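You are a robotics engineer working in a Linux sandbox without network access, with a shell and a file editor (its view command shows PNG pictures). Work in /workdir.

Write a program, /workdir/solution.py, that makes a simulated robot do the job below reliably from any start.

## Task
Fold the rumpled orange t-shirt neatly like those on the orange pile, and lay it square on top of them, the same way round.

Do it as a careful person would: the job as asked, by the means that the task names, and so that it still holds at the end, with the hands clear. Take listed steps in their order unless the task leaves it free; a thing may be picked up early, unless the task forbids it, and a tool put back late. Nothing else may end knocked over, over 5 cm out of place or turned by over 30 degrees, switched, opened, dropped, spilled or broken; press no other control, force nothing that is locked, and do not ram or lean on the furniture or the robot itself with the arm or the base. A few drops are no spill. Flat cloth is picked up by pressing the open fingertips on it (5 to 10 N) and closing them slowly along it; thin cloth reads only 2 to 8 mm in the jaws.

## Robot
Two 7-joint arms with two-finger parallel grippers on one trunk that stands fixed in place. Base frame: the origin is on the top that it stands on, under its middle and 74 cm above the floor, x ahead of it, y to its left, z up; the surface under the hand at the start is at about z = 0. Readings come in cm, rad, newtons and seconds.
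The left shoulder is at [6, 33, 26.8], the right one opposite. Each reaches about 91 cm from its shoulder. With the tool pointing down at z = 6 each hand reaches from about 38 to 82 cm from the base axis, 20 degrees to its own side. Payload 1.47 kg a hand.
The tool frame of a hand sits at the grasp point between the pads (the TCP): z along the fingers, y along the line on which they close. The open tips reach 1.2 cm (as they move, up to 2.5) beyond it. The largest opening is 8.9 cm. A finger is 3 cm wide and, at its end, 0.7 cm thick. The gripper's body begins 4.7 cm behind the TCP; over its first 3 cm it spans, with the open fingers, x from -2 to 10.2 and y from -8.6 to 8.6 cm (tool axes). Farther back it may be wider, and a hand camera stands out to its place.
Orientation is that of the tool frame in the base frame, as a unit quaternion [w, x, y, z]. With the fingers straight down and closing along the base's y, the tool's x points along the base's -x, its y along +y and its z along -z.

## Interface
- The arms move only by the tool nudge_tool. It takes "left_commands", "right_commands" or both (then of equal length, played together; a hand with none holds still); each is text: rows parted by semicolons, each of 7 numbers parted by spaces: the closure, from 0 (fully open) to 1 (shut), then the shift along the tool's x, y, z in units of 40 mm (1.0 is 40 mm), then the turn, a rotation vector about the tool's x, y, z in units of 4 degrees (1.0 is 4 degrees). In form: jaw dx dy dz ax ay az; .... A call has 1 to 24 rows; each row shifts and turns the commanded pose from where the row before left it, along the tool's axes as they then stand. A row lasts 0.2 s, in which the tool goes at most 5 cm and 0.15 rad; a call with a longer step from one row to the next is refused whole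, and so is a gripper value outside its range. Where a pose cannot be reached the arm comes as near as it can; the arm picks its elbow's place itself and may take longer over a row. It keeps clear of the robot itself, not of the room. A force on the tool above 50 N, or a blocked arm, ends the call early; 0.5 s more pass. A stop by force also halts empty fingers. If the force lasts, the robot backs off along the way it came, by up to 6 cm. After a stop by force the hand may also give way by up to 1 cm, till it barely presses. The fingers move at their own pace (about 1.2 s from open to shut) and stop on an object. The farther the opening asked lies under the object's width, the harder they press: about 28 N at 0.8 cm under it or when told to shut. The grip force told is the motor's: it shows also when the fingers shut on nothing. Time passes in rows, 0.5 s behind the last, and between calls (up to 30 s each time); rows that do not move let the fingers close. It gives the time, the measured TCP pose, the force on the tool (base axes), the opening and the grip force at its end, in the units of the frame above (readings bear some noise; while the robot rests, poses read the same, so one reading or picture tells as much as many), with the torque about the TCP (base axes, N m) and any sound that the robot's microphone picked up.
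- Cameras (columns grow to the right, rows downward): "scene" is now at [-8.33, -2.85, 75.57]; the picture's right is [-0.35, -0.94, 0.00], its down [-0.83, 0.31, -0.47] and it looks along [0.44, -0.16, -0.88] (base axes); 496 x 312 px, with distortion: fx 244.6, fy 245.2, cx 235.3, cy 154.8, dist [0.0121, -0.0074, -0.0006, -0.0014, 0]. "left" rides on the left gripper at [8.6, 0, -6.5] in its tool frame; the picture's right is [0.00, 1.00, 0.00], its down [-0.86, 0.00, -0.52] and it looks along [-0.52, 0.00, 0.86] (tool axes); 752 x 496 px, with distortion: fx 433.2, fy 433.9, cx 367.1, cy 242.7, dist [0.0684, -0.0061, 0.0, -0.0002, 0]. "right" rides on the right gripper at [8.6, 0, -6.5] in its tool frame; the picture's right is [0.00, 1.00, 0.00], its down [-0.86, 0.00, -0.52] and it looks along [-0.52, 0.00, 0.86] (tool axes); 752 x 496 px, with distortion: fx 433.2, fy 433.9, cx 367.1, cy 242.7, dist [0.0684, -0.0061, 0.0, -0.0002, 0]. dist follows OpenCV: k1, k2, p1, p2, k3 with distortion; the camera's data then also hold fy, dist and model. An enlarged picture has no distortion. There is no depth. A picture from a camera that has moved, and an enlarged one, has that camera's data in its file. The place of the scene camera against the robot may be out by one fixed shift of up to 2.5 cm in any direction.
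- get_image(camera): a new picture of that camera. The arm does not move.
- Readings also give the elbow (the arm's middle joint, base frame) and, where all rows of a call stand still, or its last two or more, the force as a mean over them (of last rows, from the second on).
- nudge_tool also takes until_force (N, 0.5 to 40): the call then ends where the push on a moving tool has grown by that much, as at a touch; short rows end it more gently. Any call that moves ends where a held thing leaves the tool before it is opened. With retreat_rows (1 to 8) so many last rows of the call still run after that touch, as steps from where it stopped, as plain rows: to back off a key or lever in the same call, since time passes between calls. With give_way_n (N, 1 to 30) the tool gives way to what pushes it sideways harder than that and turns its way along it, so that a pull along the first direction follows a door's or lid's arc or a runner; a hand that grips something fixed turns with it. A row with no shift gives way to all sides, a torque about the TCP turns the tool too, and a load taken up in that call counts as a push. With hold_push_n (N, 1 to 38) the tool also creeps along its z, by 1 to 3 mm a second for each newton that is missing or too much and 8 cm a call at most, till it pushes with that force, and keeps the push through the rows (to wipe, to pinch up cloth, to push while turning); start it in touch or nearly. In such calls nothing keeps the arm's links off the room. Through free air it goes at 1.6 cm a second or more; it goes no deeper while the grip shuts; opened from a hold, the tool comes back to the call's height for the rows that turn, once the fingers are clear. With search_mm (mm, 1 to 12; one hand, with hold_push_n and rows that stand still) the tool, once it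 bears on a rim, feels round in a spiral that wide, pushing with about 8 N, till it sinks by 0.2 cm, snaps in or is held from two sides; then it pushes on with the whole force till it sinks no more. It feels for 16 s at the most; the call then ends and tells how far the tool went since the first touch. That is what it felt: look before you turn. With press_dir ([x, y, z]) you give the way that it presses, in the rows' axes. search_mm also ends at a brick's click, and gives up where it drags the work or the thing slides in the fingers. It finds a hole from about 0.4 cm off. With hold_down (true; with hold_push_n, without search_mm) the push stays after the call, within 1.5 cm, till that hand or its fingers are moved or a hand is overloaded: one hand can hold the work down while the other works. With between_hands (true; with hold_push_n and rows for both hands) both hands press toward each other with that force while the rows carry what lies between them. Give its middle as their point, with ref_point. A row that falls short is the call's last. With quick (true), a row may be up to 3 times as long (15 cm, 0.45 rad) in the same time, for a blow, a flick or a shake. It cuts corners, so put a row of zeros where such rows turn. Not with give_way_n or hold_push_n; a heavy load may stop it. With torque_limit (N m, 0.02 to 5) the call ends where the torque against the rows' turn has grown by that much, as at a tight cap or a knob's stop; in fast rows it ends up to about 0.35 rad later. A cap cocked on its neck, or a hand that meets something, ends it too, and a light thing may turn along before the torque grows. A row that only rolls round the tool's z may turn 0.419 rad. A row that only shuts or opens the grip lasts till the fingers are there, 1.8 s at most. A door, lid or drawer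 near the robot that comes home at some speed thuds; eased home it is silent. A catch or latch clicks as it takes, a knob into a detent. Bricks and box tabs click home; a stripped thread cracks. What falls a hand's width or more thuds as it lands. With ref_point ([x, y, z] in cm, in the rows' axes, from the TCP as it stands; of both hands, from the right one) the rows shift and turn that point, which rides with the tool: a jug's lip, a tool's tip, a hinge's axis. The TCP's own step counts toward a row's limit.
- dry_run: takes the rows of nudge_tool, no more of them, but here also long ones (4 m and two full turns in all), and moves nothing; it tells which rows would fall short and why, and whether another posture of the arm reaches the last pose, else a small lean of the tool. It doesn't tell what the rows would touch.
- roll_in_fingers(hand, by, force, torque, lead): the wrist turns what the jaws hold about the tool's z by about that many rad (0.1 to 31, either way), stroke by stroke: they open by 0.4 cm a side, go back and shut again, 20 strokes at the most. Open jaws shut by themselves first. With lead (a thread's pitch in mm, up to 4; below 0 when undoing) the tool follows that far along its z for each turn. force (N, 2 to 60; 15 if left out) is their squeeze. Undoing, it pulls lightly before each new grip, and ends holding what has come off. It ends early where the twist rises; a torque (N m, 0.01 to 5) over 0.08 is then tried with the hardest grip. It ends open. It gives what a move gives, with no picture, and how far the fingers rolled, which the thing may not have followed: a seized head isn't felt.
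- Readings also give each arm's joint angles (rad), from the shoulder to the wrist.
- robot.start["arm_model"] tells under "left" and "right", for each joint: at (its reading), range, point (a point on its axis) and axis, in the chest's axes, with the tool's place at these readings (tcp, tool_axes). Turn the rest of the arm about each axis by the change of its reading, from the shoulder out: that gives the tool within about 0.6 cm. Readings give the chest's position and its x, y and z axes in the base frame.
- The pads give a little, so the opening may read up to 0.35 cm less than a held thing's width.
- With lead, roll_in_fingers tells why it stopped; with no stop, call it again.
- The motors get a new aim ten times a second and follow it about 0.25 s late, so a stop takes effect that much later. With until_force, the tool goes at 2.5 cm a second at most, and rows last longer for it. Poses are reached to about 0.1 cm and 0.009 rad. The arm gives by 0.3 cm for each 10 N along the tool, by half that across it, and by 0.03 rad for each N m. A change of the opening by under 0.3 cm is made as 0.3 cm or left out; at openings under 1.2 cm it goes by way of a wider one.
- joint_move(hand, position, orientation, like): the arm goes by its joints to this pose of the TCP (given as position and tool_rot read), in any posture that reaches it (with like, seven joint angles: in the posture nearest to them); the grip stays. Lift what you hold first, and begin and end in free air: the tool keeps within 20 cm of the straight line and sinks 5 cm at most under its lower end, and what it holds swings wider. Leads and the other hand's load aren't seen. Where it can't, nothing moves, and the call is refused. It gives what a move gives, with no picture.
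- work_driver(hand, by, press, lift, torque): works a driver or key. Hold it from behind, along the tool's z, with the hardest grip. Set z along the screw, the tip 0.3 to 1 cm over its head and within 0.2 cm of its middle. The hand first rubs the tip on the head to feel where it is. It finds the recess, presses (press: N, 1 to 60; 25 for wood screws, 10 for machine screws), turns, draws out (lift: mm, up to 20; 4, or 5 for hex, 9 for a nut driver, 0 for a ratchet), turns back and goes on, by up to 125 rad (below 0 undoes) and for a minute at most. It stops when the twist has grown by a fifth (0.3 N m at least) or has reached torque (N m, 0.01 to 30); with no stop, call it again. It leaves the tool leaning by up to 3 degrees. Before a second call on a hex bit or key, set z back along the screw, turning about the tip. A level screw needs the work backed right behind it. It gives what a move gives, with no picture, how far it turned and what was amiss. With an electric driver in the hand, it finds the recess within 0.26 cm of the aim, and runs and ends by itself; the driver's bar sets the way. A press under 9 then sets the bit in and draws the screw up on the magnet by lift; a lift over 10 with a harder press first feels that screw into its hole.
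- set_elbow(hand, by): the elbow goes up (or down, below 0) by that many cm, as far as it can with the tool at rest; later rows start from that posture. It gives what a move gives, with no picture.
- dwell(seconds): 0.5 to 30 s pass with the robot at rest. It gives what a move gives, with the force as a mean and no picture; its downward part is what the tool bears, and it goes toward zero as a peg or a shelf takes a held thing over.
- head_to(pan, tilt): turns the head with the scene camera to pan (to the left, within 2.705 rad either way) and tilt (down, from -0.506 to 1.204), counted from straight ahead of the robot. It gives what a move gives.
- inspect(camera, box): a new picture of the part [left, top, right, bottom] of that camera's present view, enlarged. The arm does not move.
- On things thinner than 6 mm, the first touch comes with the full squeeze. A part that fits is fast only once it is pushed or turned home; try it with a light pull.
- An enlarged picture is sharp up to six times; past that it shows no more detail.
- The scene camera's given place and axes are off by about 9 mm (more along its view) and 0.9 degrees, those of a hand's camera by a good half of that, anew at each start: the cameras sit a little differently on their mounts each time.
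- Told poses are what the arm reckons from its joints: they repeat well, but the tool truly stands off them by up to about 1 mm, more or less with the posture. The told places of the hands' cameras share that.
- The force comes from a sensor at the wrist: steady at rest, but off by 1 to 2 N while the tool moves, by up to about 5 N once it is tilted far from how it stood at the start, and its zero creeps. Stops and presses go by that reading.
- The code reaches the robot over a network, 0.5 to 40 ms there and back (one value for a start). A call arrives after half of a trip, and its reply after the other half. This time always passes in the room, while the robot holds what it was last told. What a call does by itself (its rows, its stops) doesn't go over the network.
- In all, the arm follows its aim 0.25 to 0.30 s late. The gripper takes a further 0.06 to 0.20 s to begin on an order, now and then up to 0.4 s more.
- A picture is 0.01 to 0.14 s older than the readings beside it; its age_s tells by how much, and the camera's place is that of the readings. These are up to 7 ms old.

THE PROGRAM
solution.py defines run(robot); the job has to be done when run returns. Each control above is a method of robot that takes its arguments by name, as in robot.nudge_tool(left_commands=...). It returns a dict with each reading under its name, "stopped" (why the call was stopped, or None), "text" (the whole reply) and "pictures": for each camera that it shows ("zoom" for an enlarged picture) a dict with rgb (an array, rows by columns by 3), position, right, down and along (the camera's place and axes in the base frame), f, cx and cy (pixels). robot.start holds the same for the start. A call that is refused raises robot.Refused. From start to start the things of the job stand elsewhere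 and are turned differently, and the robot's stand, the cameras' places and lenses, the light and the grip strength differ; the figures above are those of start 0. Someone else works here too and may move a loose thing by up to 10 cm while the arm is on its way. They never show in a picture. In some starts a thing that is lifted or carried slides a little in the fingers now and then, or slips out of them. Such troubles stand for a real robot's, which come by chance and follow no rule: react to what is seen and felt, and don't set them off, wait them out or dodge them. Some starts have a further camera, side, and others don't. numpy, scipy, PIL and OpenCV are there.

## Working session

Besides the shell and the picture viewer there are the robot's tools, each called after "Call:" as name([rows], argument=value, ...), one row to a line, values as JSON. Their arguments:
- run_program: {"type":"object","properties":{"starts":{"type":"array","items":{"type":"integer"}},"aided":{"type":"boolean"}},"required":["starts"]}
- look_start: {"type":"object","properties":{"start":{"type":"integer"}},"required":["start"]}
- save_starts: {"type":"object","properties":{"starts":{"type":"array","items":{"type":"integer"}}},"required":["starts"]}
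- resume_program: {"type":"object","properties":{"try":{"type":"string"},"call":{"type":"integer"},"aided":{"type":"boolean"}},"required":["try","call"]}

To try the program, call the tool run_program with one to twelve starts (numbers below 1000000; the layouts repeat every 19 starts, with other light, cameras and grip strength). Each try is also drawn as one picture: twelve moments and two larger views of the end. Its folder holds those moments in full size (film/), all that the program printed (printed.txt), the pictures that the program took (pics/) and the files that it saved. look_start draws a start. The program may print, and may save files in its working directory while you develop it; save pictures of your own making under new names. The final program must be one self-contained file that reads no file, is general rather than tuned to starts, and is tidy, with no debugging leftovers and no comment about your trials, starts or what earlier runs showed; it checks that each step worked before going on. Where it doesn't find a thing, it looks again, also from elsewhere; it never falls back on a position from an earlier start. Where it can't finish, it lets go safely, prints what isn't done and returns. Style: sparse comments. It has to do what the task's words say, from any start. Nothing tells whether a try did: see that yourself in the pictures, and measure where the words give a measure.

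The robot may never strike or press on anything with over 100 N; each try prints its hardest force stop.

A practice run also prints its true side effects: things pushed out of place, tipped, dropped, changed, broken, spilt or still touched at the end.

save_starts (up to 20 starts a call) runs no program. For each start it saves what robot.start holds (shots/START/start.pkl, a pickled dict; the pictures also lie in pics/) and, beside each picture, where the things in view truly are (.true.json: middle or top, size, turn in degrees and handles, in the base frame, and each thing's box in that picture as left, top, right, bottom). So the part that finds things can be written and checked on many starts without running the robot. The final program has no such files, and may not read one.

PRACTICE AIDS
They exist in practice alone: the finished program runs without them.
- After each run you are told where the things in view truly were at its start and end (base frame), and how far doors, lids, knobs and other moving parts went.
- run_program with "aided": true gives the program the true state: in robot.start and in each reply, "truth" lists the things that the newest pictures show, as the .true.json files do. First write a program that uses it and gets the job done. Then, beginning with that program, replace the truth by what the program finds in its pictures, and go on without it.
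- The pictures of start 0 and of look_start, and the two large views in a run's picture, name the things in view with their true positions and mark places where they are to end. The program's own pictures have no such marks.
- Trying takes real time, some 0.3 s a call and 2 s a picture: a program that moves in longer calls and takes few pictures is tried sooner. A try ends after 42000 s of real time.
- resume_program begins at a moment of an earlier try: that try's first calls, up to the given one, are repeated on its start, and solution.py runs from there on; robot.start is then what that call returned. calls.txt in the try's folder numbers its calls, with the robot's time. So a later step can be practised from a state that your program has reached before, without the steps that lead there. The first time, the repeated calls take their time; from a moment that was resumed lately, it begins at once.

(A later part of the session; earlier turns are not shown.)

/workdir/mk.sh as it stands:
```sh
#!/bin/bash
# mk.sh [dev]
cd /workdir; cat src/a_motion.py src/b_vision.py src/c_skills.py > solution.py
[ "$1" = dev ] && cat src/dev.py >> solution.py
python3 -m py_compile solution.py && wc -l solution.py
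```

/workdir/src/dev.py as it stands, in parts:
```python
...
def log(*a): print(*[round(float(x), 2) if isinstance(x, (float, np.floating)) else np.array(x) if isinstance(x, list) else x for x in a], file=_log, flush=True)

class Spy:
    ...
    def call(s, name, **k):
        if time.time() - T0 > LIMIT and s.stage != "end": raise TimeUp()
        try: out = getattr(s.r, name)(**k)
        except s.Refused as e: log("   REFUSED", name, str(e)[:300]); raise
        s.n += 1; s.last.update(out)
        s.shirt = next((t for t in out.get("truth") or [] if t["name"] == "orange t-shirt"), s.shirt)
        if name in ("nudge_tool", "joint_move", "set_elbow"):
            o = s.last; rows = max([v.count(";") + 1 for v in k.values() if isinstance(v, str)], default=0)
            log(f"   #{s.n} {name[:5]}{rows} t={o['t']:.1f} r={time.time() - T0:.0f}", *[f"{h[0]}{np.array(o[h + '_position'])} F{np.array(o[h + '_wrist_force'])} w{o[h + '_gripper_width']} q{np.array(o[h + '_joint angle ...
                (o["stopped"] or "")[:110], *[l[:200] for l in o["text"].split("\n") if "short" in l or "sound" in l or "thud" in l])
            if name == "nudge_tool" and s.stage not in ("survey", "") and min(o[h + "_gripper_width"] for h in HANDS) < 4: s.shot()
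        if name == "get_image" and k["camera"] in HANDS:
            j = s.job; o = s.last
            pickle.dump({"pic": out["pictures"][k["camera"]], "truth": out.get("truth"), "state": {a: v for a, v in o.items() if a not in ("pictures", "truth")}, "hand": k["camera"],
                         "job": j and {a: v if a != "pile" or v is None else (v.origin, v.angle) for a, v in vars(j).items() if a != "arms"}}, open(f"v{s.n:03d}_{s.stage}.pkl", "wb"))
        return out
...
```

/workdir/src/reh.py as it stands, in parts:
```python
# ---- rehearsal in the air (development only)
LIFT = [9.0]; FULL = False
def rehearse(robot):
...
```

```bash
cd /workdir; sed -i "s/_joint angles'\]\[:3\])}/_joint angles'])}/" src/dev.py; ./mk.sh dev; sed 's/FULL = False/FULL = True/' src/reh.py >> solution.py; python3 -m py_compile solution.py
```

```text
1049 solution.py
```

Call:
run_program(starts=[4,14,8,0,18,16], aided=true)

```text
start 4: the program ran to its end; ended at 152 s after 86 calls; force stops 0; side effects: none; picture: runs/010_start4/film.png
truly, at the start (base frame, cm): orange t-shirt middle [31.0, 2.2, 2.6], its own corners (two of the hem, then the upper outer ends) [[29.3, 3.0, 0.1], [32.2, -3.1, 0.1], [34.0, -6.9, 0.5], [25.1, 10.1, 0.1]], the middle of its top edge [30.0, -9.3, 0.1], 24% lying open; folded orange t-shirt middle [33.6, 31.8, 5.2], turned 103.0 degrees; folded orange t-shirt middle [33.0, 32.0, 3.1], turned 104.0 degrees; folded orange t-shirt middle [32.6, 31.1, 1.0], turned 102.0 degrees
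truly, at the end (base frame, cm): orange t-shirt middle [31.0, 2.2, 2.6], its own corners (two of the hem, then the upper outer ends) [[29.3, 3.0, 0.1], [32.2, -3.1, 0.1], [34.0, -6.9, 0.5], [25.1, 10.1, 0.1]], the middle of its top edge [30.0, -9.3, 0.1], 24% lying open; folded orange t-shirt middle [33.6, 31.8, 5.2], turned 103.0 degrees; folded orange t-shirt middle [33.0, 32.0, 3.1], turned 104.0 degrees; folded orange t-shirt middle [32.6, 31.1, 1.0], turned 102.0 degrees

start 14: the program ran to its end; ended at 124 s after 102 calls; force stops 0; side effects: none; picture: runs/010_start14/film.png
truly, at the start (base frame, cm): orange t-shirt middle [18.7, -12.9, 2.6], its own corners (two of the hem, then the upper outer ends) [[17.0, -12.3, 0.1], [20.5, -18.0, 0.1], [22.7, -21.5, 0.5], [12.0, -5.7, 0.1]], the middle of its top edge [19.0, -24.4, 0.1], 24% lying open; folded orange t-shirt middle [28.4, 18.4, 5.2], turned 89.0 degrees; folded orange t-shirt middle [27.9, 19.0, 3.1], turned 90.0 degrees; green plug middle [37.1, -63.7, 0.5], turned 0.0 degrees; folded orange t-shirt middle [27.5, 18.6, 1.0], turned 88.0 degrees
truly, at the end (base frame, cm): orange t-shirt middle [18.7, -12.9, 2.6], its own corners (two of the hem, then the upper outer ends) [[17.0, -12.3, 0.1], [20.5, -18.0, 0.1], [22.7, -21.5, 0.5], [12.0, -5.7, 0.1]], the middle of its top edge [19.0, -24.4, 0.1], 24% lying open; folded orange t-shirt middle [28.4, 18.4, 5.2], turned 89.0 degrees; folded orange t-shirt middle [27.9, 19.0, 3.1], turned 90.0 degrees; folded orange t-shirt middle [27.5, 18.6, 1.0], turned 88.0 degrees
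aceback (most recent call last):
  File "solution.py", line 1038, in run
    try: _run(spy)
         ~~~~^^^^^
  File "solution.py", line 1095, in rehearse
    job.stack(); job.park(**PARK)
    ~~~~~~~~~^^
  File "solution.py", line 1031, in g
    try: r = f(self, *a, **k); return r
             ~^^^^^^^^^^^^^^^
  File "solution.py", line 927, in stack
    self.measure_pile(self.pile_view(self.top - 0.6))
    ~~~~~~~~~~~~~~~~~^^^^^^^^^^^^^^^^^^^^^^^^^^^^^^^^
  File "solution.py", line 629, in measure_pile
    raise Setback("the pile is not in view")
<run_path>.Setback: the pile is not in view

start 8: the program ran to its end; ended at 154 s after 86 calls; force stops 0; side effects: none; picture: runs/010_start8/film.png
truly, at the start (base frame, cm): orange t-shirt middle [34.1, -6.3, 2.6], its own corners (two of the hem, then the upper outer ends) [[32.2, -6.5, 0.1], [37.7, -10.3, 0.1], [41.1, -12.7, 0.5], [25.0, -2.3, 0.1]], the middle of its top edge [38.8, -16.8, 0.1], 24% lying open; folded orange t-shirt middle [37.0, 38.8, 5.2], turned 106.0 degrees; folded orange t-shirt middle [36.4, 39.2, 3.1], turned 107.0 degrees; folded orange t-shirt middle [36.0, 38.2, 1.0], turned 104.0 degrees
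truly, at the end (base frame, cm): orange t-shirt middle [34.1, -6.3, 2.6], its own corners (two of the hem, then the upper outer ends) [[32.2, -6.5, 0.1], [37.7, -10.3, 0.1], [41.1, -12.7, 0.5], [25.0, -2.3, 0.1]], the middle of its top edge [38.8, -16.8, 0.1], 24% lying open; folded orange t-shirt middle [37.0, 38.8, 5.2], turned 106.0 degrees; folded orange t-shirt middle [36.4, 39.2, 3.1], turned 107.0 degrees; folded orange t-shirt middle [36.0, 38.2, 1.0], turned 104.0 degrees

start 0: the program ran to its end; ended at 131 s after 103 calls; force stops 0; side effects: none; picture: runs/010_start0/film.png
truly, at the start (base frame, cm): orange t-shirt middle [31.9, -7.7, 2.6], its own corners (two of the hem, then the upper outer ends) [[30.3, -6.7, 0.1], [32.5, -13.0, 0.1], [34.0, -16.9, 0.5], [26.8, 0.8, 0.1]], the middle of its top edge [29.8, -19.0, 0.1], 24% lying open; green plug middle [47.1, -58.7, 0.5], turned 0.0 degrees; blue plug middle [38.6, -60.9, 0.5], turned 0.0 degrees; folded orange t-shirt middle [24.9, 16.7, 5.2], turned 84.0 degrees; folded orange t-shirt middle [24.7, 17.8, 3.1], turned 85.0 degrees; folded orange t-shirt middle [24.1, 17.5, 1.0], turned 82.0 degrees
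truly, at the end (base frame, cm): orange t-shirt middle [31.9, -7.7, 2.6], its own corners (two of the hem, then the upper outer ends) [[30.3, -6.7, 0.1], [32.5, -13.0, 0.1], [34.0, -16.9, 0.5], [26.8, 0.8, 0.1]], the middle of its top edge [29.8, -19.0, 0.1], 24% lying open; folded orange t-shirt middle [24.9, 16.7, 5.2], turned 84.0 degrees; folded orange t-shirt middle [24.7, 17.8, 3.1], turned 85.0 degrees; folded orange t-shirt middle [24.1, 17.5, 1.0], turned 82.0 degrees
aceback (most recent call last):
  File "solution.py", line 1038, in run
    try: _run(spy)
         ~~~~^^^^^
  File "solution.py", line 1095, in rehearse
    job.stack(); job.park(**PARK)
    ~~~~~~~~~^^
  File "solution.py", line 1031, in g
    try: r = f(self, *a, **k); return r
             ~^^^^^^^^^^^^^^^
  File "solution.py", line 927, in stack
    self.measure_pile(self.pile_view(self.top - 0.6))
    ~~~~~~~~~~~~~~~~~^^^^^^^^^^^^^^^^^^^^^^^^^^^^^^^^
  File "solution.py", line 629, in measure_pile
    raise Setback("the pile is not in view")
<run_path>.Setback: the pile is not in view

start 18: the program ran to its end; ended at 127 s after 75 calls; force stops 0; side effects: none; picture: runs/010_start18/film.png
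truly, at the start (base frame, cm): green plug middle [42.1, -58.7, 0.5], turned 0.0 degrees; blue plug middle [33.6, -60.9, 0.5], turned 0.0 degrees; folded orange t-shirt middle [31.3, 24.2, 5.2], turned 122.0 degrees; folded orange t-shirt middle [30.7, 25.0, 3.1], turned 124.0 degrees; folded orange t-shirt middle [30.6, 24.3, 1.0], turned 121.0 degrees
truly, at the end (base frame, cm): orange t-shirt middle [23.5, -7.0, 2.6], its own corners (two of the hem, then the upper outer ends) [[21.8, -6.2, 0.1], [25.0, -12.1, 0.1], [27.0, -15.8, 0.5], [17.2, 0.7, 0.1]], the middle of its top edge [23.1, -18.5, 0.1], 24% lying open; folded orange t-shirt middle [31.3, 24.2, 5.2], turned 122.0 degrees; folded orange t-shirt middle [30.7, 25.0, 3.1], turned 124.0 degrees; folded orange t-shirt middle [30.6, 24.3, 1.0], turned 121.0 degrees
aceback (most recent call last):
  File "solution.py", line 1038, in run
    try: _run(spy)
         ~~~~^^^^^
  File "solution.py", line 1095, in rehearse
    job.stack(); job.park(**PARK)
    ~~~~~~~~~^^
  File "solution.py", line 1031, in g
    try: r = f(self, *a, **k); return r
             ~^^^^^^^^^^^^^^^
  File "solution.py", line 927, in stack
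    self.measure_pile(self.pile_view(self.top - 0.6))
    ~~~~~~~~~~~~~~~~~^^^^^^^^^^^^^^^^^^^^^^^^^^^^^^^^
  File "solution.py", line 629, in measure_pile
    raise Setback("the pile is not in view")
<run_path>.Setback: the pile is not in view

start 16: the program ran to its end; ended at 146 s after 86 calls; force stops 0; side effects: none; picture: runs/010_start16/film.png
truly, at the start (base frame, cm): orange t-shirt middle [28.2, -11.3, 2.6], its own corners (two of the hem, then the upper outer ends) [[26.3, -11.0, 0.1], [30.8, -15.9, 0.1], [33.7, -19.0, 0.5], [20.2, -5.4, 0.1]], the middle of its top edge [30.6, -22.5, 0.1], 24% lying open; folded orange t-shirt middle [27.5, 22.0, 5.2], turned 69.0 degrees; green plug middle [47.1, -53.7, 0.5], turned 0.0 degrees; folded orange t-shirt middle [26.9, 22.2, 1.0], turned 67.0 degrees; blue plug middle [38.6, -55.9, 0.5], turned 0.0 degrees
truly, at the end (base frame, cm): orange t-shirt middle [28.2, -11.3, 2.6], its own corners (two of the hem, then the upper outer ends) [[26.3, -11.0, 0.1], [30.8, -15.9, 0.1], [33.7, -19.0, 0.5], [20.2, -5.4, 0.1]], the middle of its top edge [30.6, -22.5, 0.1], 24% lying open; folded orange t-shirt middle [27.5, 22.0, 5.2], turned 69.0 degrees; folded orange t-shirt middle [27.6, 22.8, 3.1], turned 70.0 degrees; folded orange t-shirt middle [26.9, 22.2, 1.0], turned 67.0 degrees
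```

```bash
cd /workdir; grep -h -A1 "NOTE survey" runs/010_*/log.txt | grep NOTE | cut -c1-260; cat > lq.py <<'E'
import sys,re
# compact joint log
for r in sys.argv[1:]:
    print('==',r)
    for l in open(f'/workdir/runs/{r}/log.txt'):
        if l.startswith('   #'):
            l=re.sub(r' F\[[^\]]*\]','',l); l=re.sub(r' w[\d.]+','',l); l=re.sub(r' r=\d+','',l)
            l=re.sub(r'\[\s+','[',re.sub(r'\s+',' ',l)); l=re.sub(r'(\d)\.([ \]])',r'\1\2',l); l=l.replace('nudge','n').replace('0.','.') if 0 else l.replace('nudge','n')
            print(l[:260])
        elif '->' in l or 'REFUSED' in l: print(l.split(' hem')[0].rstrip()[:200])
E
python3 lq.py 010_start4
```

```text
NOTE survey 56.8 [25.2 16.7] 174.05 [18.6 22.2] 5.6 {'left': array([-0.3,  0.1,  0.3, -0.1, -0.1, -0. ]), 'right': array([ 0.1,  0.1,  0.5, -0.4, -0.5, -0.5])}
NOTE survey 46.9 [28.6 18.3] -180.0 [18.6 22.4] 5.3 {'left': array([-0.4,  0. , -0.1,  0.3, -0.1,  0.3]), 'right': array([-0.5,  0.1, -0.5,  0.1, -0.3,  0.7])}
NOTE survey 56.9 [27.8 22.1] 160.64 [18.4 22.3] 5.4 {'left': array([-0.1, -0.1, -0.2,  0.4,  0.4,  0.3]), 'right': array([-0.1,  0.1, -0.4, -0.5, -0.4,  0.4])}
NOTE survey 51.9 [31.5 24.4] -146.31 [18.5 22.4] 5.2 {'left': array([ 0.2,  0.2, -0.1,  0.6,  0.1,  0.6]), 'right': array([ 0.5, -0.5,  0.5,  0.2, -0.2, -0. ])}
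NOTE survey 61.9 [33.9 31.9] -165.96 [18.6 22.4] 5.3 {'left': array([-0. , -0.1,  0.5, -0.8,  0. , -0.2]), 'right': array([ 0.3,  0. , -0.6,  0.2,  0.2, -0.1])}
NOTE survey 61.8 [37.2 38.9] -162.47 [18.4 22.4] 5.7 {'left': array([ 0. ,  0. , -0.8,  0.4, -0.1,  0.2]), 'right': array([-0. ,  0.3,  0.2,  0.1,  0. , -0.4])}
== 010_start4
 #1 n13 t=3.2 l[41 25 50.3] q[0.1 -0.6 0.1 1.9 -0 1.4 0.2] r[42.8 -19.9 52 ] q[0.3 -0.5 0.1 1.9 -0.1 1.3 0.4] 
 #3 n3 t=4.4 l[41 25 50.2] q[0.1 -0.6 0.1 1.9 -0 1.4 0.2] r[42.8 -19.9 52 ] q[0.3 -0.5 0.1 1.9 -0.1 1.3 0.4] 
 #4 n1 t=5.2 l[41 25 50.2] q[0.1 -0.6 0.1 1.9 -0 1.4 0.2] r[42.8 -19.9 52 ] q[0.3 -0.5 0.1 1.9 -0.1 1.3 0.4] 
 #7 n8 t=7.4 l[33.7 27.4 40.5] q[-0.3 -0.7 0.5 2.1 -0.1 1.6 1.4] r[37.8 -24.1 48.4] q[0.6 -0.4 -0.2 1.7 -0.1 1.8 -1.1] 
 #8 n1 t=8.1 l[33.7 27.4 40.5] q[-0.3 -0.7 0.5 2.1 -0.1 1.6 1.4] r[37.8 -24.1 48.4] q[0.6 -0.4 -0.2 1.7 -0.1 1.8 -1.1] 
 #11 n12 t=11.1 l[34.7 37.6 40.5] q[0.6 -0.8 -0.7 2.1 -0 1.7 -1.4] r[37.8 -36 48.4] q[-0.1 -0.5 0 1.8 0 1.8 1.4] 
 #12 n1 t=11.8 l[34.7 37.5 40.5] q[0.6 -0.8 -0.7 2.1 -0 1.7 -1.4] r[37.8 -36 48.4] q[-0.1 -0.5 0 1.8 0 1.8 1.4] 
 #15 n5 t=14.2 l[39.8 10.1 48.6] q[0.7 -0.2 -0.1 1.5 -0.1 1.7 -0.9] r[37.8 -36 48.4] q[-0.1 -0.5 0 1.8 0 1.8 1.4] 
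 #16 n1 t=15.7 l[39.8 10 48.6] q[0.7 -0.2 -0.1 1.5 -0.1 1.7 -0.9] r[37.8 -36 48.4] q[-0.1 -0.5 0 1.8 0 1.8 1.4] 
 #18 n8 t=18.0 l[45.9 35.9 40.5] q[0.3 -0.6 -0.3 2.2 -0.2 1.1 -0 ] r[40 -14.9 55.3] q[0.3 -0.4 0.2 1.6 -0.1 1.6 0.5] 
 #19 n1 t=18.8 l[45.9 35.9 40.5] q[0.3 -0.6 -0.3 2.2 -0.2 1.1 -0 ] r[40 -15.1 55.3] q[0.3 -0.4 0.2 1.6 -0.1 1.6 0.5] 
survey ->  t=19
 #22 n3 t=22.9 l[37.6 34 44.4] q[0.3 -0.7 -0.2 2 -0.1 1.6 -0 ] r[40.1 -15 55.3] q[0.3 -0.4 0.2 1.6 -0.1 1.6 0.5] 
 #24 n3 t=24.2 l[37.4 34 44.4] q[0.3 -0.7 -0.2 2 -0.2 1.5 -0 ] r[40.1 -15 55.3] q[0.3 -0.4 0.2 1.6 -0.1 1.6 0.5] 
 #25 n9 t=26.7 l[37.4 34 44.4] q[0.3 -0.7 -0.2 2 -0.2 1.5 -0 ] r[23.2 -0 14.3] q[0.6 -0.2 0.5 2.5 0.1 0.8 0.2] 
 #26 n4 t=28.0 l[37.4 34 44.4] q[0.3 -0.7 -0.2 2 -0.2 1.5 -0 ] r[23.5 0.2 12 ] q[0.6 -0.2 0.5 2.5 0.1 0.8 0.2] 
 #27 n5 t=29.6 l[37.4 34 44.4] q[0.3 -0.7 -0.2 2 -0.2 1.5 -0 ] r[25.3 -1.7 12.2] q[0.6 -0.2 0.4 2.6 0.1 0.8 0.1] 
take_tip -> right t=30
 #28 n12 t=32.5 l[37.5 34.1 44.4] q[0.3 -0.7 -0.2 2 -0.2 1.6 -0 ] r[49 5.4 56.1] q[0.5 0.2 0.4 1.1 -0.2 1.4 0.3] 
 #29 n15 t=36.8 l[46.9 -0.1 41.1] q[0.4 -0 0.3 1.6 -0.2 1.3 0.8] r[25.5 -39 26.1] q[0 -0.9 -0.2 2.6 -0.2 1.5 0.4] 
 #31 n7 t=39.6 l[45.5 -1.6 14 ] q[0.4 0.3 0.3 1.9 -0.1 0.9 0.2] r[25.4 -39 26.1] q[0 -0.9 -0.2 2.6 -0.2 1.5 0.4] 
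 #32 n4 t=40.9 l[45.6 -1.6 11.6] q[0.4 0.3 0.3 2 -0.1 0.9 0.2] r[25.4 -39 26.1] q[0 -0.9 -0.2 2.6 -0.2 1.5 0.4] 
 #33 n5 t=42.5 l[44.4 -3.5 11.6] q[0.5 0.3 0.3 2 -0.2 0.9 0.3] r[25.4 -39 26.1] q[0 -0.9 -0.2 2.6 -0.2 1.5 0.4] 
take_lowest ->  t=42
 #34 n12 t=45.5 l[62.1 10.5 48.4] q[0.3 0.3 0.2 1.1 -0.2 1.5 0.4] r[62.1 -35.5 48.2] q[0.3 0.1 -0.3 1.3 0.1 1.4 -0.1] 
 #35 n13 t=48.9 l[27.9 10.6 13.8] q[0.5 -0.4 0.3 2.7 0.2 0.8 0.6] r[28 -35.5 13.8] q[0.1 -0.8 -0.3 2.9 -0.2 1.1 0.1] 
lay_out ->  t=49
 #36 n6 t=51.3 l[27.9 10.6 13.8] q[0.5 -0.4 0.3 2.7 0.2 0.8 0.6] r[28.1 -36.5 21 ] q[0.1 -0.9 -0.2 2.8 -0.2 1.3 0 ] 
 #37 n7 t=53.2 l[27.9 10.6 13.8] q[0.5 -0.4 0.3 2.7 0.2 0.8 0.6] r[40.1 -14.8 55.1] q[0.2 -0.4 0.3 1.6 -0.1 1.6 0.5] 
 #39 n6 t=56.6 l[27.9 11.6 20.9] q[0.5 -0.6 0.2 2.6 0.1 1.1 0.6] r[40.1 -14.9 55.2] q[0.2 -0.4 0.3 1.6 -0.1 1.6 0.5] 
 #40 n10 t=59.3 l[54 2.4 13.9] q[0.4 0.4 0.2 1.8 -0.1 1 0.4] r[27.9 -37.4 13.8] q[0 -0.8 -0.3 2.9 -0.2 1.1 0.1] 
 #41 n4 t=60.6 l[53.8 2.5 11.3] q[0.4 0.5 0.2 1.8 -0.1 0.9 0.4] r[28 -37.5 11.5] q[0 -0.8 -0.3 3 -0.2 0.9 0.1] 
 #42 n5 t=62.2 l[53.5 0.3 11.6] q[0.4 0.5 0.2 1.7 -0.1 0.9 0.5] r[28.4 -35.4 11.6] q[0.1 -0.7 -0.2 3 -0.2 0.9 0.2] 
take -> 33.02 t=62
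 #43 n12 t=65.2 l[61.9 10.1 48.3] q[0.4 0.3 0.1 1.1 -0.2 1.4 0.9] r[62.2 -35 48.1] q[0.3 0.1 -0.4 1.3 0.1 1.4 -0.5] 
 #44 n13 t=69.2 l[27.9 10 13.9] q[0.6 -0.4 0.2 2.7 0.1 0.8 1.1] r[27.9 -34.9 14.1] q[0.2 -0.8 -0.3 2.9 -0.2 1.1 -0.3] 
lay_out ->  t=69
 #45 n6 t=72.5 l[27.9 10 13.9] q[0.6 -0.4 0.2 2.7 0.1 0.8 1.1] r[27.9 -35.8 20.8] q[0.2 -0.9 -0.3 2.8 -0.2 1.3 -0.3] 
 #46 n7 t=74.4 l[27.9 10 13.9] q[0.6 -0.4 0.2 2.7 0.1 0.8 1.1] r[40.1 -14.8 55.2] q[0.2 -0.4 0.3 1.6 -0.1 1.6 0.5] 
 #48 n10 t=77.2 l[27.9 10 13.9] q[0.6 -0.4 0.2 2.7 0.1 0.8 1.1] r[57.2 3.2 13.8] q[0.3 0.7 0.4 1.4 -0.3 1.1 0.8] 
 #49 n4 t=78.5 l[27.9 10 13.9] q[0.6 -0.4 0.2 2.7 0.1 0.8 1.1] r[57.2 3.5 11.5] q[0.3 0.7 0.4 1.4 -0.3 1.1 0.8] 
 #50 n5 t=80.1 l[27.9 10 13.9] q[0.6 -0.4 0.2 2.7 0.1 0.8 1.1] r[57.1 1.3 11.5] q[0.3 0.6 0.4 1.5 -0.3 1 0.8] 
take -> -77.47 t=80
 #51 n14 t=83.6 l[61.5 4 54.2] q[0.6 0.2 -0.1 1.1 -0.2 1.3 -1 ] r[62.1 -26.2 45.4] q[0 0.1 0.1 1.4 -0.1 1.3 1.7] 
 #52 n12 t=87.3 l[34.1 3.7 22.6] q[0.8 -0.4 0.1 2.5 -0.3 0.8 -0.5] r[38.3 -26.4 15.4] q[0 -0.5 0.2 2.7 0.1 0.8 1.7] 
 #54 n4 t=88.7 l[12.4 3.6 12.5] q[1.1 -0.3 0.1 2.7 0.4 0.9 -0.6] r[21.3 -26.1 12.5] q[0.2 -0.8 0.3 3 0.2 1.2 1.8] 
lay_by_side -> 35.0 t=89
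 #55 n12 t=92.4 l[40.1 3.6 12.5] q[0.9 0.3 -0.3 1.9 0.3 1.3 -1.2] r[31.1 -26.3 12.5] q[0 -0.2 0.2 2.5 0.1 1.2 1.7] 
 #56 n5 t=94.7 l[42.7 3.7 20.4] q[0.8 0.3 -0.3 1.7 0.3 1.5 -1.1] r[33.5 -26.3 20.5] q[0 -0.2 0.1 2.3 0.1 1.5 1.7] 
fold_near_side ->  t=95
 #57 n8 t=97.0 l[37.5 33.9 44.5] q[0.5 -0.7 -0.3 2 -0.2 1.6 0.1] r[40 -15.2 55.3] q[0.4 -0.4 0.2 1.6 -0.1 1.6 0.5] 
 #59 n10 t=100.0 l[58.6 3.6 13.8] q[0.7 0.5 -0.3 1.6 0.2 1 -1.2] r[51.3 -26.5 13.9] q[0 0.1 0.1 2.2 -0 0.8 1.7] 
 #60 n4 t=101.4 l[58.5 3.7 11.5] q[0.8 0.6 -0.3 1.6 0.2 1 -1.2] r[51.3 -26.3 11.4] q[0 0.1 0.1 2.2 -0 0.8 1.7] 
 #61 n5 t=103.0 l[56.2 3.6 11.5] q[0.8 0.5 -0.3 1.7 0.2 0.9 -1.2] r[49.1 -26.5 11.5] q[0 0.1 0.1 2.3 -0 0.8 1.7] 
 #62 n12 t=106.7 l[32.2 3.8 13.1] q[1 -0.2 -0 2.7 -0.7 0.5 -0 ] r[38.8 -26.4 13 ] q[0.1 -0.6 0.2 3 0 0.3 1.8] 
 #63 n5 t=109.0 l[29.7 3.9 21 ] q[1.1 -0.5 -0.1 2.6 -0.6 0.8 -0.2] r[36.4 -26.2 21 ] q[0.1 -0.8 0.1 2.8 0 0.8 1.8] 
fold_far_side ->  t=109
 #64 n8 t=111.1 l[37.5 34 44.4] q[0.7 -0.7 -0.4 2 -0.3 1.6 0.1] r[40.1 -15 55.3] q[0.6 -0.4 0 1.6 -0.2 1.6 0.6] 
 #66 n12 t=114.3 l[43 -27.2 13.8] q[0.9 0.9 0 1 0.2 1.2 0.9] r[27.8 -27.8 14.4] q[0.5 -0.8 -0.2 2.9 -0.2 1.1 0.5] 
 #67 n4 t=116.5 l[43.3 -27.4 12.4] q[1 1 0 0.8 0.2 1.3 1 ] r[27.6 -27.2 11.7] q[0.5 -0.7 -0.2 3 -0.3 1 0.5] 
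 #68 n5 t=118.8 l[43.2 -25.4 12 ] q[1 0.9 -0 1 0.2 1.2 0.9] r[27.7 -25.4 11.8] q[0.5 -0.7 -0.2 3 -0.2 0.9 0.5] 
 #69 n14 t=122.3 l[43.4 6.2 13.7] q[0.5 0.1 -0.1 2.2 0.6 0.9 -0 ] r[27.2 6 13.7] q[0.8 0.3 0.5 1.9 -0.5 1.3 1.5] 
 #70 n5 t=124.5 l[43.4 8.7 21.6] q[0.5 -0 -0.1 2.2 0.5 1.1 0.1] r[27.2 8.5 21.7] q[0.8 0.3 0.5 1.7 -0.4 1.6 1.4] 
fold_hem ->  t=124
 #71 n7 t=127.2 l[30.3 34.5 41.1] q[0.4 -0.8 -0.3 2.1 -0 1.7 -0.4] r[41.1 -25.9 55.1] q[0.6 -0.5 -0.2 1.7 -0.2 1.6 0.4] 
 #73 n4 t=129.4 l[37.5 34 44.5] q[0.3 -0.7 -0.2 2 -0.1 1.5 -0.1] r[40 -15.1 55.3] q[0.6 -0.4 0 1.6 -0.2 1.6 0.6] 
 #75 n11 t=132.3 l[27.2 -10.4 14.9] q[0.5 0.5 0.8 1.8 -0.6 1.4 1.6] r[43.3 -10.3 15 ] q[0.7 0.1 -0.3 2.2 0.5 1 0 ] 
 #76 n4 t=133.6 l[27.3 -10.3 12.6] q[0.6 0.5 0.8 1.8 -0.6 1.3 1.7] r[43.4 -10.4 12.5] q[0.7 0.1 -0.3 2.3 0.5 0.9 0 ] 
 #77 n5 t=135.2 l[27.1 -7.6 11.8] q[0.5 0.4 0.8 2 -0.6 1.3 1.6] r[43.3 -7.6 11.8] q[0.7 0.1 -0.3 2.2 0.6 0.9 0 ] 
 #78 n14 t=138.5 l[21.2 37.1 34.5] q[0.6 -1.1 -0.6 2.3 -0.2 2 -1 ] r[25.1 21.4 34.5] q[1.2 0.4 -0.2 1.3 0.4 1.5 2.4] 
 #79 n1 t=139.3 l[21.2 37.1 34.5] q[0.6 -1.1 -0.6 2.3 -0.2 2 -1 ] r[25.1 21.3 34.5] q[1.2 0.4 -0.2 1.3 0.4 1.5 2.4] 
 #80 n10 t=141.8 l[41.4 42.2 10.4] q[1.6 -0.8 -1.8 2.1 -0.4 1.4 -1.2] r[44.8 25.8 10.5] q[0.9 1 -0.1 0.9 0.6 1.3 2 ] 
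 #81 n5 t=144.1 l[43.6 42.8 18.1] q[1.7 -0.7 -1.7 1.9 -0.4 1.6 -1.2] r[47.1 26.2 18.2] q[0.8 0.9 -0.1 0.9 0.6 1.3 2 ] 
stack ->  t=144
 #82 n9 t=147.4 l[37.5 34.1 44.3] q[0.7 -0.7 -0.4 2 -0.3 1.6 0.1] r[37.7 -38 38.5] q[0.7 -0.8 -0.5 2.2 -0.4 1.5 0.3] 
 #83 joint1 t=149.3 l[37.5 34.1 44.3] q[0.7 -0.7 -0.4 2 -0.3 1.6 0.1] r[37.7 -38 38.5] q[0.3 -0.7 -0.3 2.2 -0.2 1.5 0.1] 
 #84 n5 t=151.6 l[32.8 34.5 36 ] q[0.7 -1 -0.5 2.3 -0.3 1.5 -0.2] r[40.1 -15.1 55.2] q[0.4 -0.4 0.2 1.6 -0.1 1.6 0.5] 
```

```bash
cd /workdir && ls && cat mk.sh && wc -l src/* dev.py reh.py && ls runs | tail -30
```

```text
__pycache__
cal.py
gr.py
kin.py
lg.py
lib.py
lq.py
mk.sh
mock0.py
mont.py
pics
pk.py
rec.py
runs
sh.py
shots
sim
solution.py
src
start0
tmp
#!/bin/bash
# mk.sh [dev]
cd /workdir; cat src/a_motion.py src/b_vision.py src/c_skills.py > solution.py
[ "$1" = dev ] && cat src/dev.py >> solution.py
python3 -m py_compile solution.py && wc -l solution.py
  206 src/a_motion.py
  267 src/b_vision.py
   92 src/base0.py
  128 src/base1.py
  153 src/base2.py
  508 src/c_skills.py
   68 src/dev.py
   20 src/e1.py
   36 src/e2.py
   11 src/e3.py
   19 src/e4.py
  144 src/e5.py
  212 src/e6.py
   47 src/reh.py
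 1911 totalwc: dev.py: No such file or directory
wc: reh.py: No such file or directory
```

```bash
cd /workdir && cat src/a_motion.py
```

```text
"""Spread a rumpled t-shirt, fold it like those on the pile and lay it on them. Lengths in cm, angles in degrees."""
from itertools import combinations

import cv2
import numpy as np
from scipy.optimize import least_squares
from scipy.spatial.transform import Rotation as Rot

HANDS = ("left", "right")
OTHER = {"left": "right", "right": "left"}
SIGN = {"left": 1, "right": -1}
BASE = {"left": np.array([6.0, 33.0]), "right": np.array([6.0, -33.0])}
USUAL_BEARING = {"left": 25, "right": 5}
DOWN = np.diag([-1.0, 1.0, -1.0])
SPAN = 8.88
TIP = 2.43
LEANS = np.arange(-60, 80, 0.25)


class Setback(Exception):
    """A step did not work; the job goes on from a fresh look."""


class Missed(Setback):
    """A pinch took no cloth; the shirt lies as before."""


class GiveUp(Exception):
    """The job cannot be finished."""


def unit(v):
    v = np.asarray(v, float)
    return v / (np.linalg.norm(v) + 1e-9)


def heading(v):
    return float(np.degrees(np.arctan2(v[1], v[0])))


def way(angle):
    return np.array([np.cos(np.radians(angle)), np.sin(np.radians(angle))])


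def across(v):
    return np.array([-v[1], v[0]])


def wrap(angle):
    return (angle + 180) % 360 - 180


def dist(a, b):
    return float(np.hypot(a[0] - b[0], a[1] - b[1]))


def pose(xy, z, yaw, lean=(0, 0), gap=SPAN):
    """Place of the shut fingertips, yaw (180: camera ahead), lean of the fingers toward x and y, opening."""
    return np.array([xy[0], xy[1], z, yaw, lean[0], lean[1], gap], float)


def change(p, xy=None, z=None, yaw=None, lean=None, gap=None):
    p = p.copy()
    for part, value in ((slice(0, 2), xy), (2, z), (3, yaw), (slice(4, 6), lean), (6, gap)):
        if value is not None:
            p[part] = value
    return p


def leaning(lean):
    return Rot.from_rotvec([lean[1], -lean[0], 0], degrees=True)


def axes(p):
    return (leaning(p[4:6]) * Rot.from_euler("z", p[3], degrees=True)).as_matrix() @ DOWN


def bearing(hand, xy):
    return heading(np.asarray(xy[:2]) - BASE[hand])


def in_reach(hand, p):
    """The pose with its lean changed as little as the arm's reach demands."""
    out = unit(p[:2] - BASE[hand])
    s, c = np.sin(np.radians(LEANS)), np.cos(np.radians(LEANS))
    far, high = dist(p, BASE[hand]) - 29.3 * s - 7.6 * c, p[2] + 29.3 * c - 7.6 * s - 26.8
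    miss = np.maximum(np.hypot(far, high) - 62.0, 0) + np.maximum(15.8 - far, 0)
    want = p[4:6] @ out
    best = LEANS[np.argmin(miss * 100 + np.abs(LEANS - want))]
    return change(p, lean=p[4:6] + out * (best - want))


def resting(p, height):
    """The pose lowered till its lower fingertip is at this height."""
    R = axes(p)
    back = TIP - np.interp(p[6], [0, 2.7, 4.5, 6.5, SPAN], [2.43, 2.5, 2.36, 2.0, 1.22])
    return change(p, z=height + back * R[2, 2] + abs(R[2, 1]) * (p[6] / 2 + 0.6) + abs(R[2, 0]))


class Arms:
    def __init__(self, robot):
        self.robot = robot
        self.state = dict(robot.start)
        self.at = {h: self.measured(h, SPAN if self.width(h) > 2.2 else 0) for h in HANDS}

    def __getitem__(self, hand):
        return self.at[hand]

    def width(self, hand):
        return self.state[hand + "_gripper_width"]

    def force(self, hand):
        return np.array(self.state[hand + "_wrist_force"], float)

    def holds(self, hand):
        return self.at[hand][6] == 0 and self.width(hand) > 0.08

    def tool(self, hand):
        w, x, y, z = self.state[hand + "_tool_rot"]
        return np.array(self.state[hand + "_position"], float), Rot.from_quat([x, y, z, w]).as_matrix()

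    def measured(self, hand, gap, near=None):
        tcp, R = self.tool(hand)
        tip = tcp + TIP * R[:, 2]
        lean = unit(R[:2, 2]) * np.degrees(np.arccos(np.clip(-R[2, 2], -1, 1)))
        yaw = heading(-leaning(lean).inv().apply(R[:, 0]))
        if near is None:
            near = bearing(hand, tip) + 180 + SIGN[hand] * np.degrees(self.state[hand + "_joint angles"][6])
        return pose(tip, tip[2], near + wrap(yaw - near), lean, gap)

    def rows(self, hand, poses):
        tcp, R = self.tool(hand)
        rows = []
        for p in poses:
            S = axes(p)
            goal = p[:3] - TIP * S[:, 2]
            row = np.clip(1 - p[6] / SPAN, 0, 1), *(R.T @ (goal - tcp) / 4), *(Rot.from_matrix(R.T @ S).as_rotvec(degrees=True) / 4)
            rows.append(" ".join("%.4f" % v for v in row))
            tcp, R = goal, S
        return "; ".join(rows)

    def plan(self, goals, step, turn):
        """One pose a row, from where the hands are through their goals, leg by leg together."""
        now = {h: self.at[h] for h in goals}
        paths = {h: [] for h in goals}
        for leg in range(max(map(len, goals.values()))):
            then = {h: in_reach(h, g[min(leg, len(g) - 1)]) for h, g in goals.items()}
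            fine, cost = {}, np.zeros(12)
            for h in goals:
                fine[h] = np.array([now[h]] + [in_reach(h, p) for p in np.linspace(now[h], then[h], 13)[1:]])
                R = Rot.from_matrix([axes(p) for p in fine[h]])
                shifts = np.linalg.norm(np.diff(fine[h][:, :3] - R.apply([0, 0, TIP]), axis=0), axis=1)
                cost = np.max([cost, shifts / step, (R[:-1].inv() * R[1:]).magnitude() / turn], axis=0)
            total = np.r_[0, np.cumsum(cost + 1e-4)]
            marks = np.linspace(0, total[-1], int(np.ceil(total[-1])) + 1)[1:]
            for h in goals:
                paths[h] += list(np.stack([np.interp(marks, total, column) for column in fine[h].T], 1))
            now = then
        return paths

    def go(self, goals, step=4.6, **options):
        """Moves through the poses given for each hand, `step` cm a row. Returns why it was stopped, if it was."""
        goals = {h: g if isinstance(g, list) else [g] for h, g in goals.items()}
        quick = step > 4.8
        if quick:
            options["quick"] = True
        paths = self.plan(goals, step, 0.3 if quick else 0.138)
        while True:
            left = len(next(iter(paths.values())))
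            size = -(-left // -(-left // 24))
            commands = {h + "_commands": self.rows(h, path[:size]) for h, path in paths.items()}
            self.state.update(self.robot.nudge_tool(**commands, **options))
            for h, path in paths.items():
                self.at[h] = self.measured(h, path[size - 1][6], path[size - 1][3])
            if self.state["stopped"] or size == left:
                return self.state["stopped"]
            paths = self.plan({h: path[size:] for h, path in paths.items()}, *((14, 0.43) if quick else (4.95, 0.148)))

    def picture(self, hand):
        self.state.update(self.robot.get_image(camera=hand))
        return self.state["pictures"][hand]

    def fingers(self, hand):
        tcp, R = self.tool(hand)
        half = self.width(hand) / 2
        tip = 1.6 if half > 4 else 2.8
        shape = np.array([(x, y, z) for x in (-1.8, 1.8) for y, z in ((half - 0.3, tip), (half + 1.2, tip), (half - 0.3, -4), (half + 2.6, -4))])
        return [tcp + shape * [1, side, 1] @ R.T for side in (1, -1)]

    def body(self, hand):
        tcp, R = self.tool(hand)
        return tcp + np.array([(x, y, z) for x in (-5, 11.5) for y in (-5.5, 5.5) for z in (-4.5, -26)]) @ R.T

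    def centre_elbow(self, hand):
        """Takes out the sideways drift of the elbow; the hand must be in free air."""
        tcp, R = self.tool(hand)
        inward = -SIGN[hand] * bearing(hand, tcp - 27 * R[:, 2])
        twist = (inward - USUAL_BEARING[hand]) / 2
        if abs(np.degrees(self.state[hand + "_joint angles"][2]) - twist) < 16:
            return
        like = np.radians([inward - twist, -20, twist, 100, 0, 85, inward + SIGN[hand] * (self.at[hand][3] - 180)])
        try:
            self.state.update(self.robot.joint_move(hand=hand, position=tcp.tolist(), orientation=list(self.state[hand + "_tool_rot"]), like=like.tolist()))
        except self.robot.Refused:
            self.state.update(self.robot.set_elbow(hand=hand, by=15))
        self.at[hand] = self.measured(hand, self.at[hand][6], self.at[hand][3])
```

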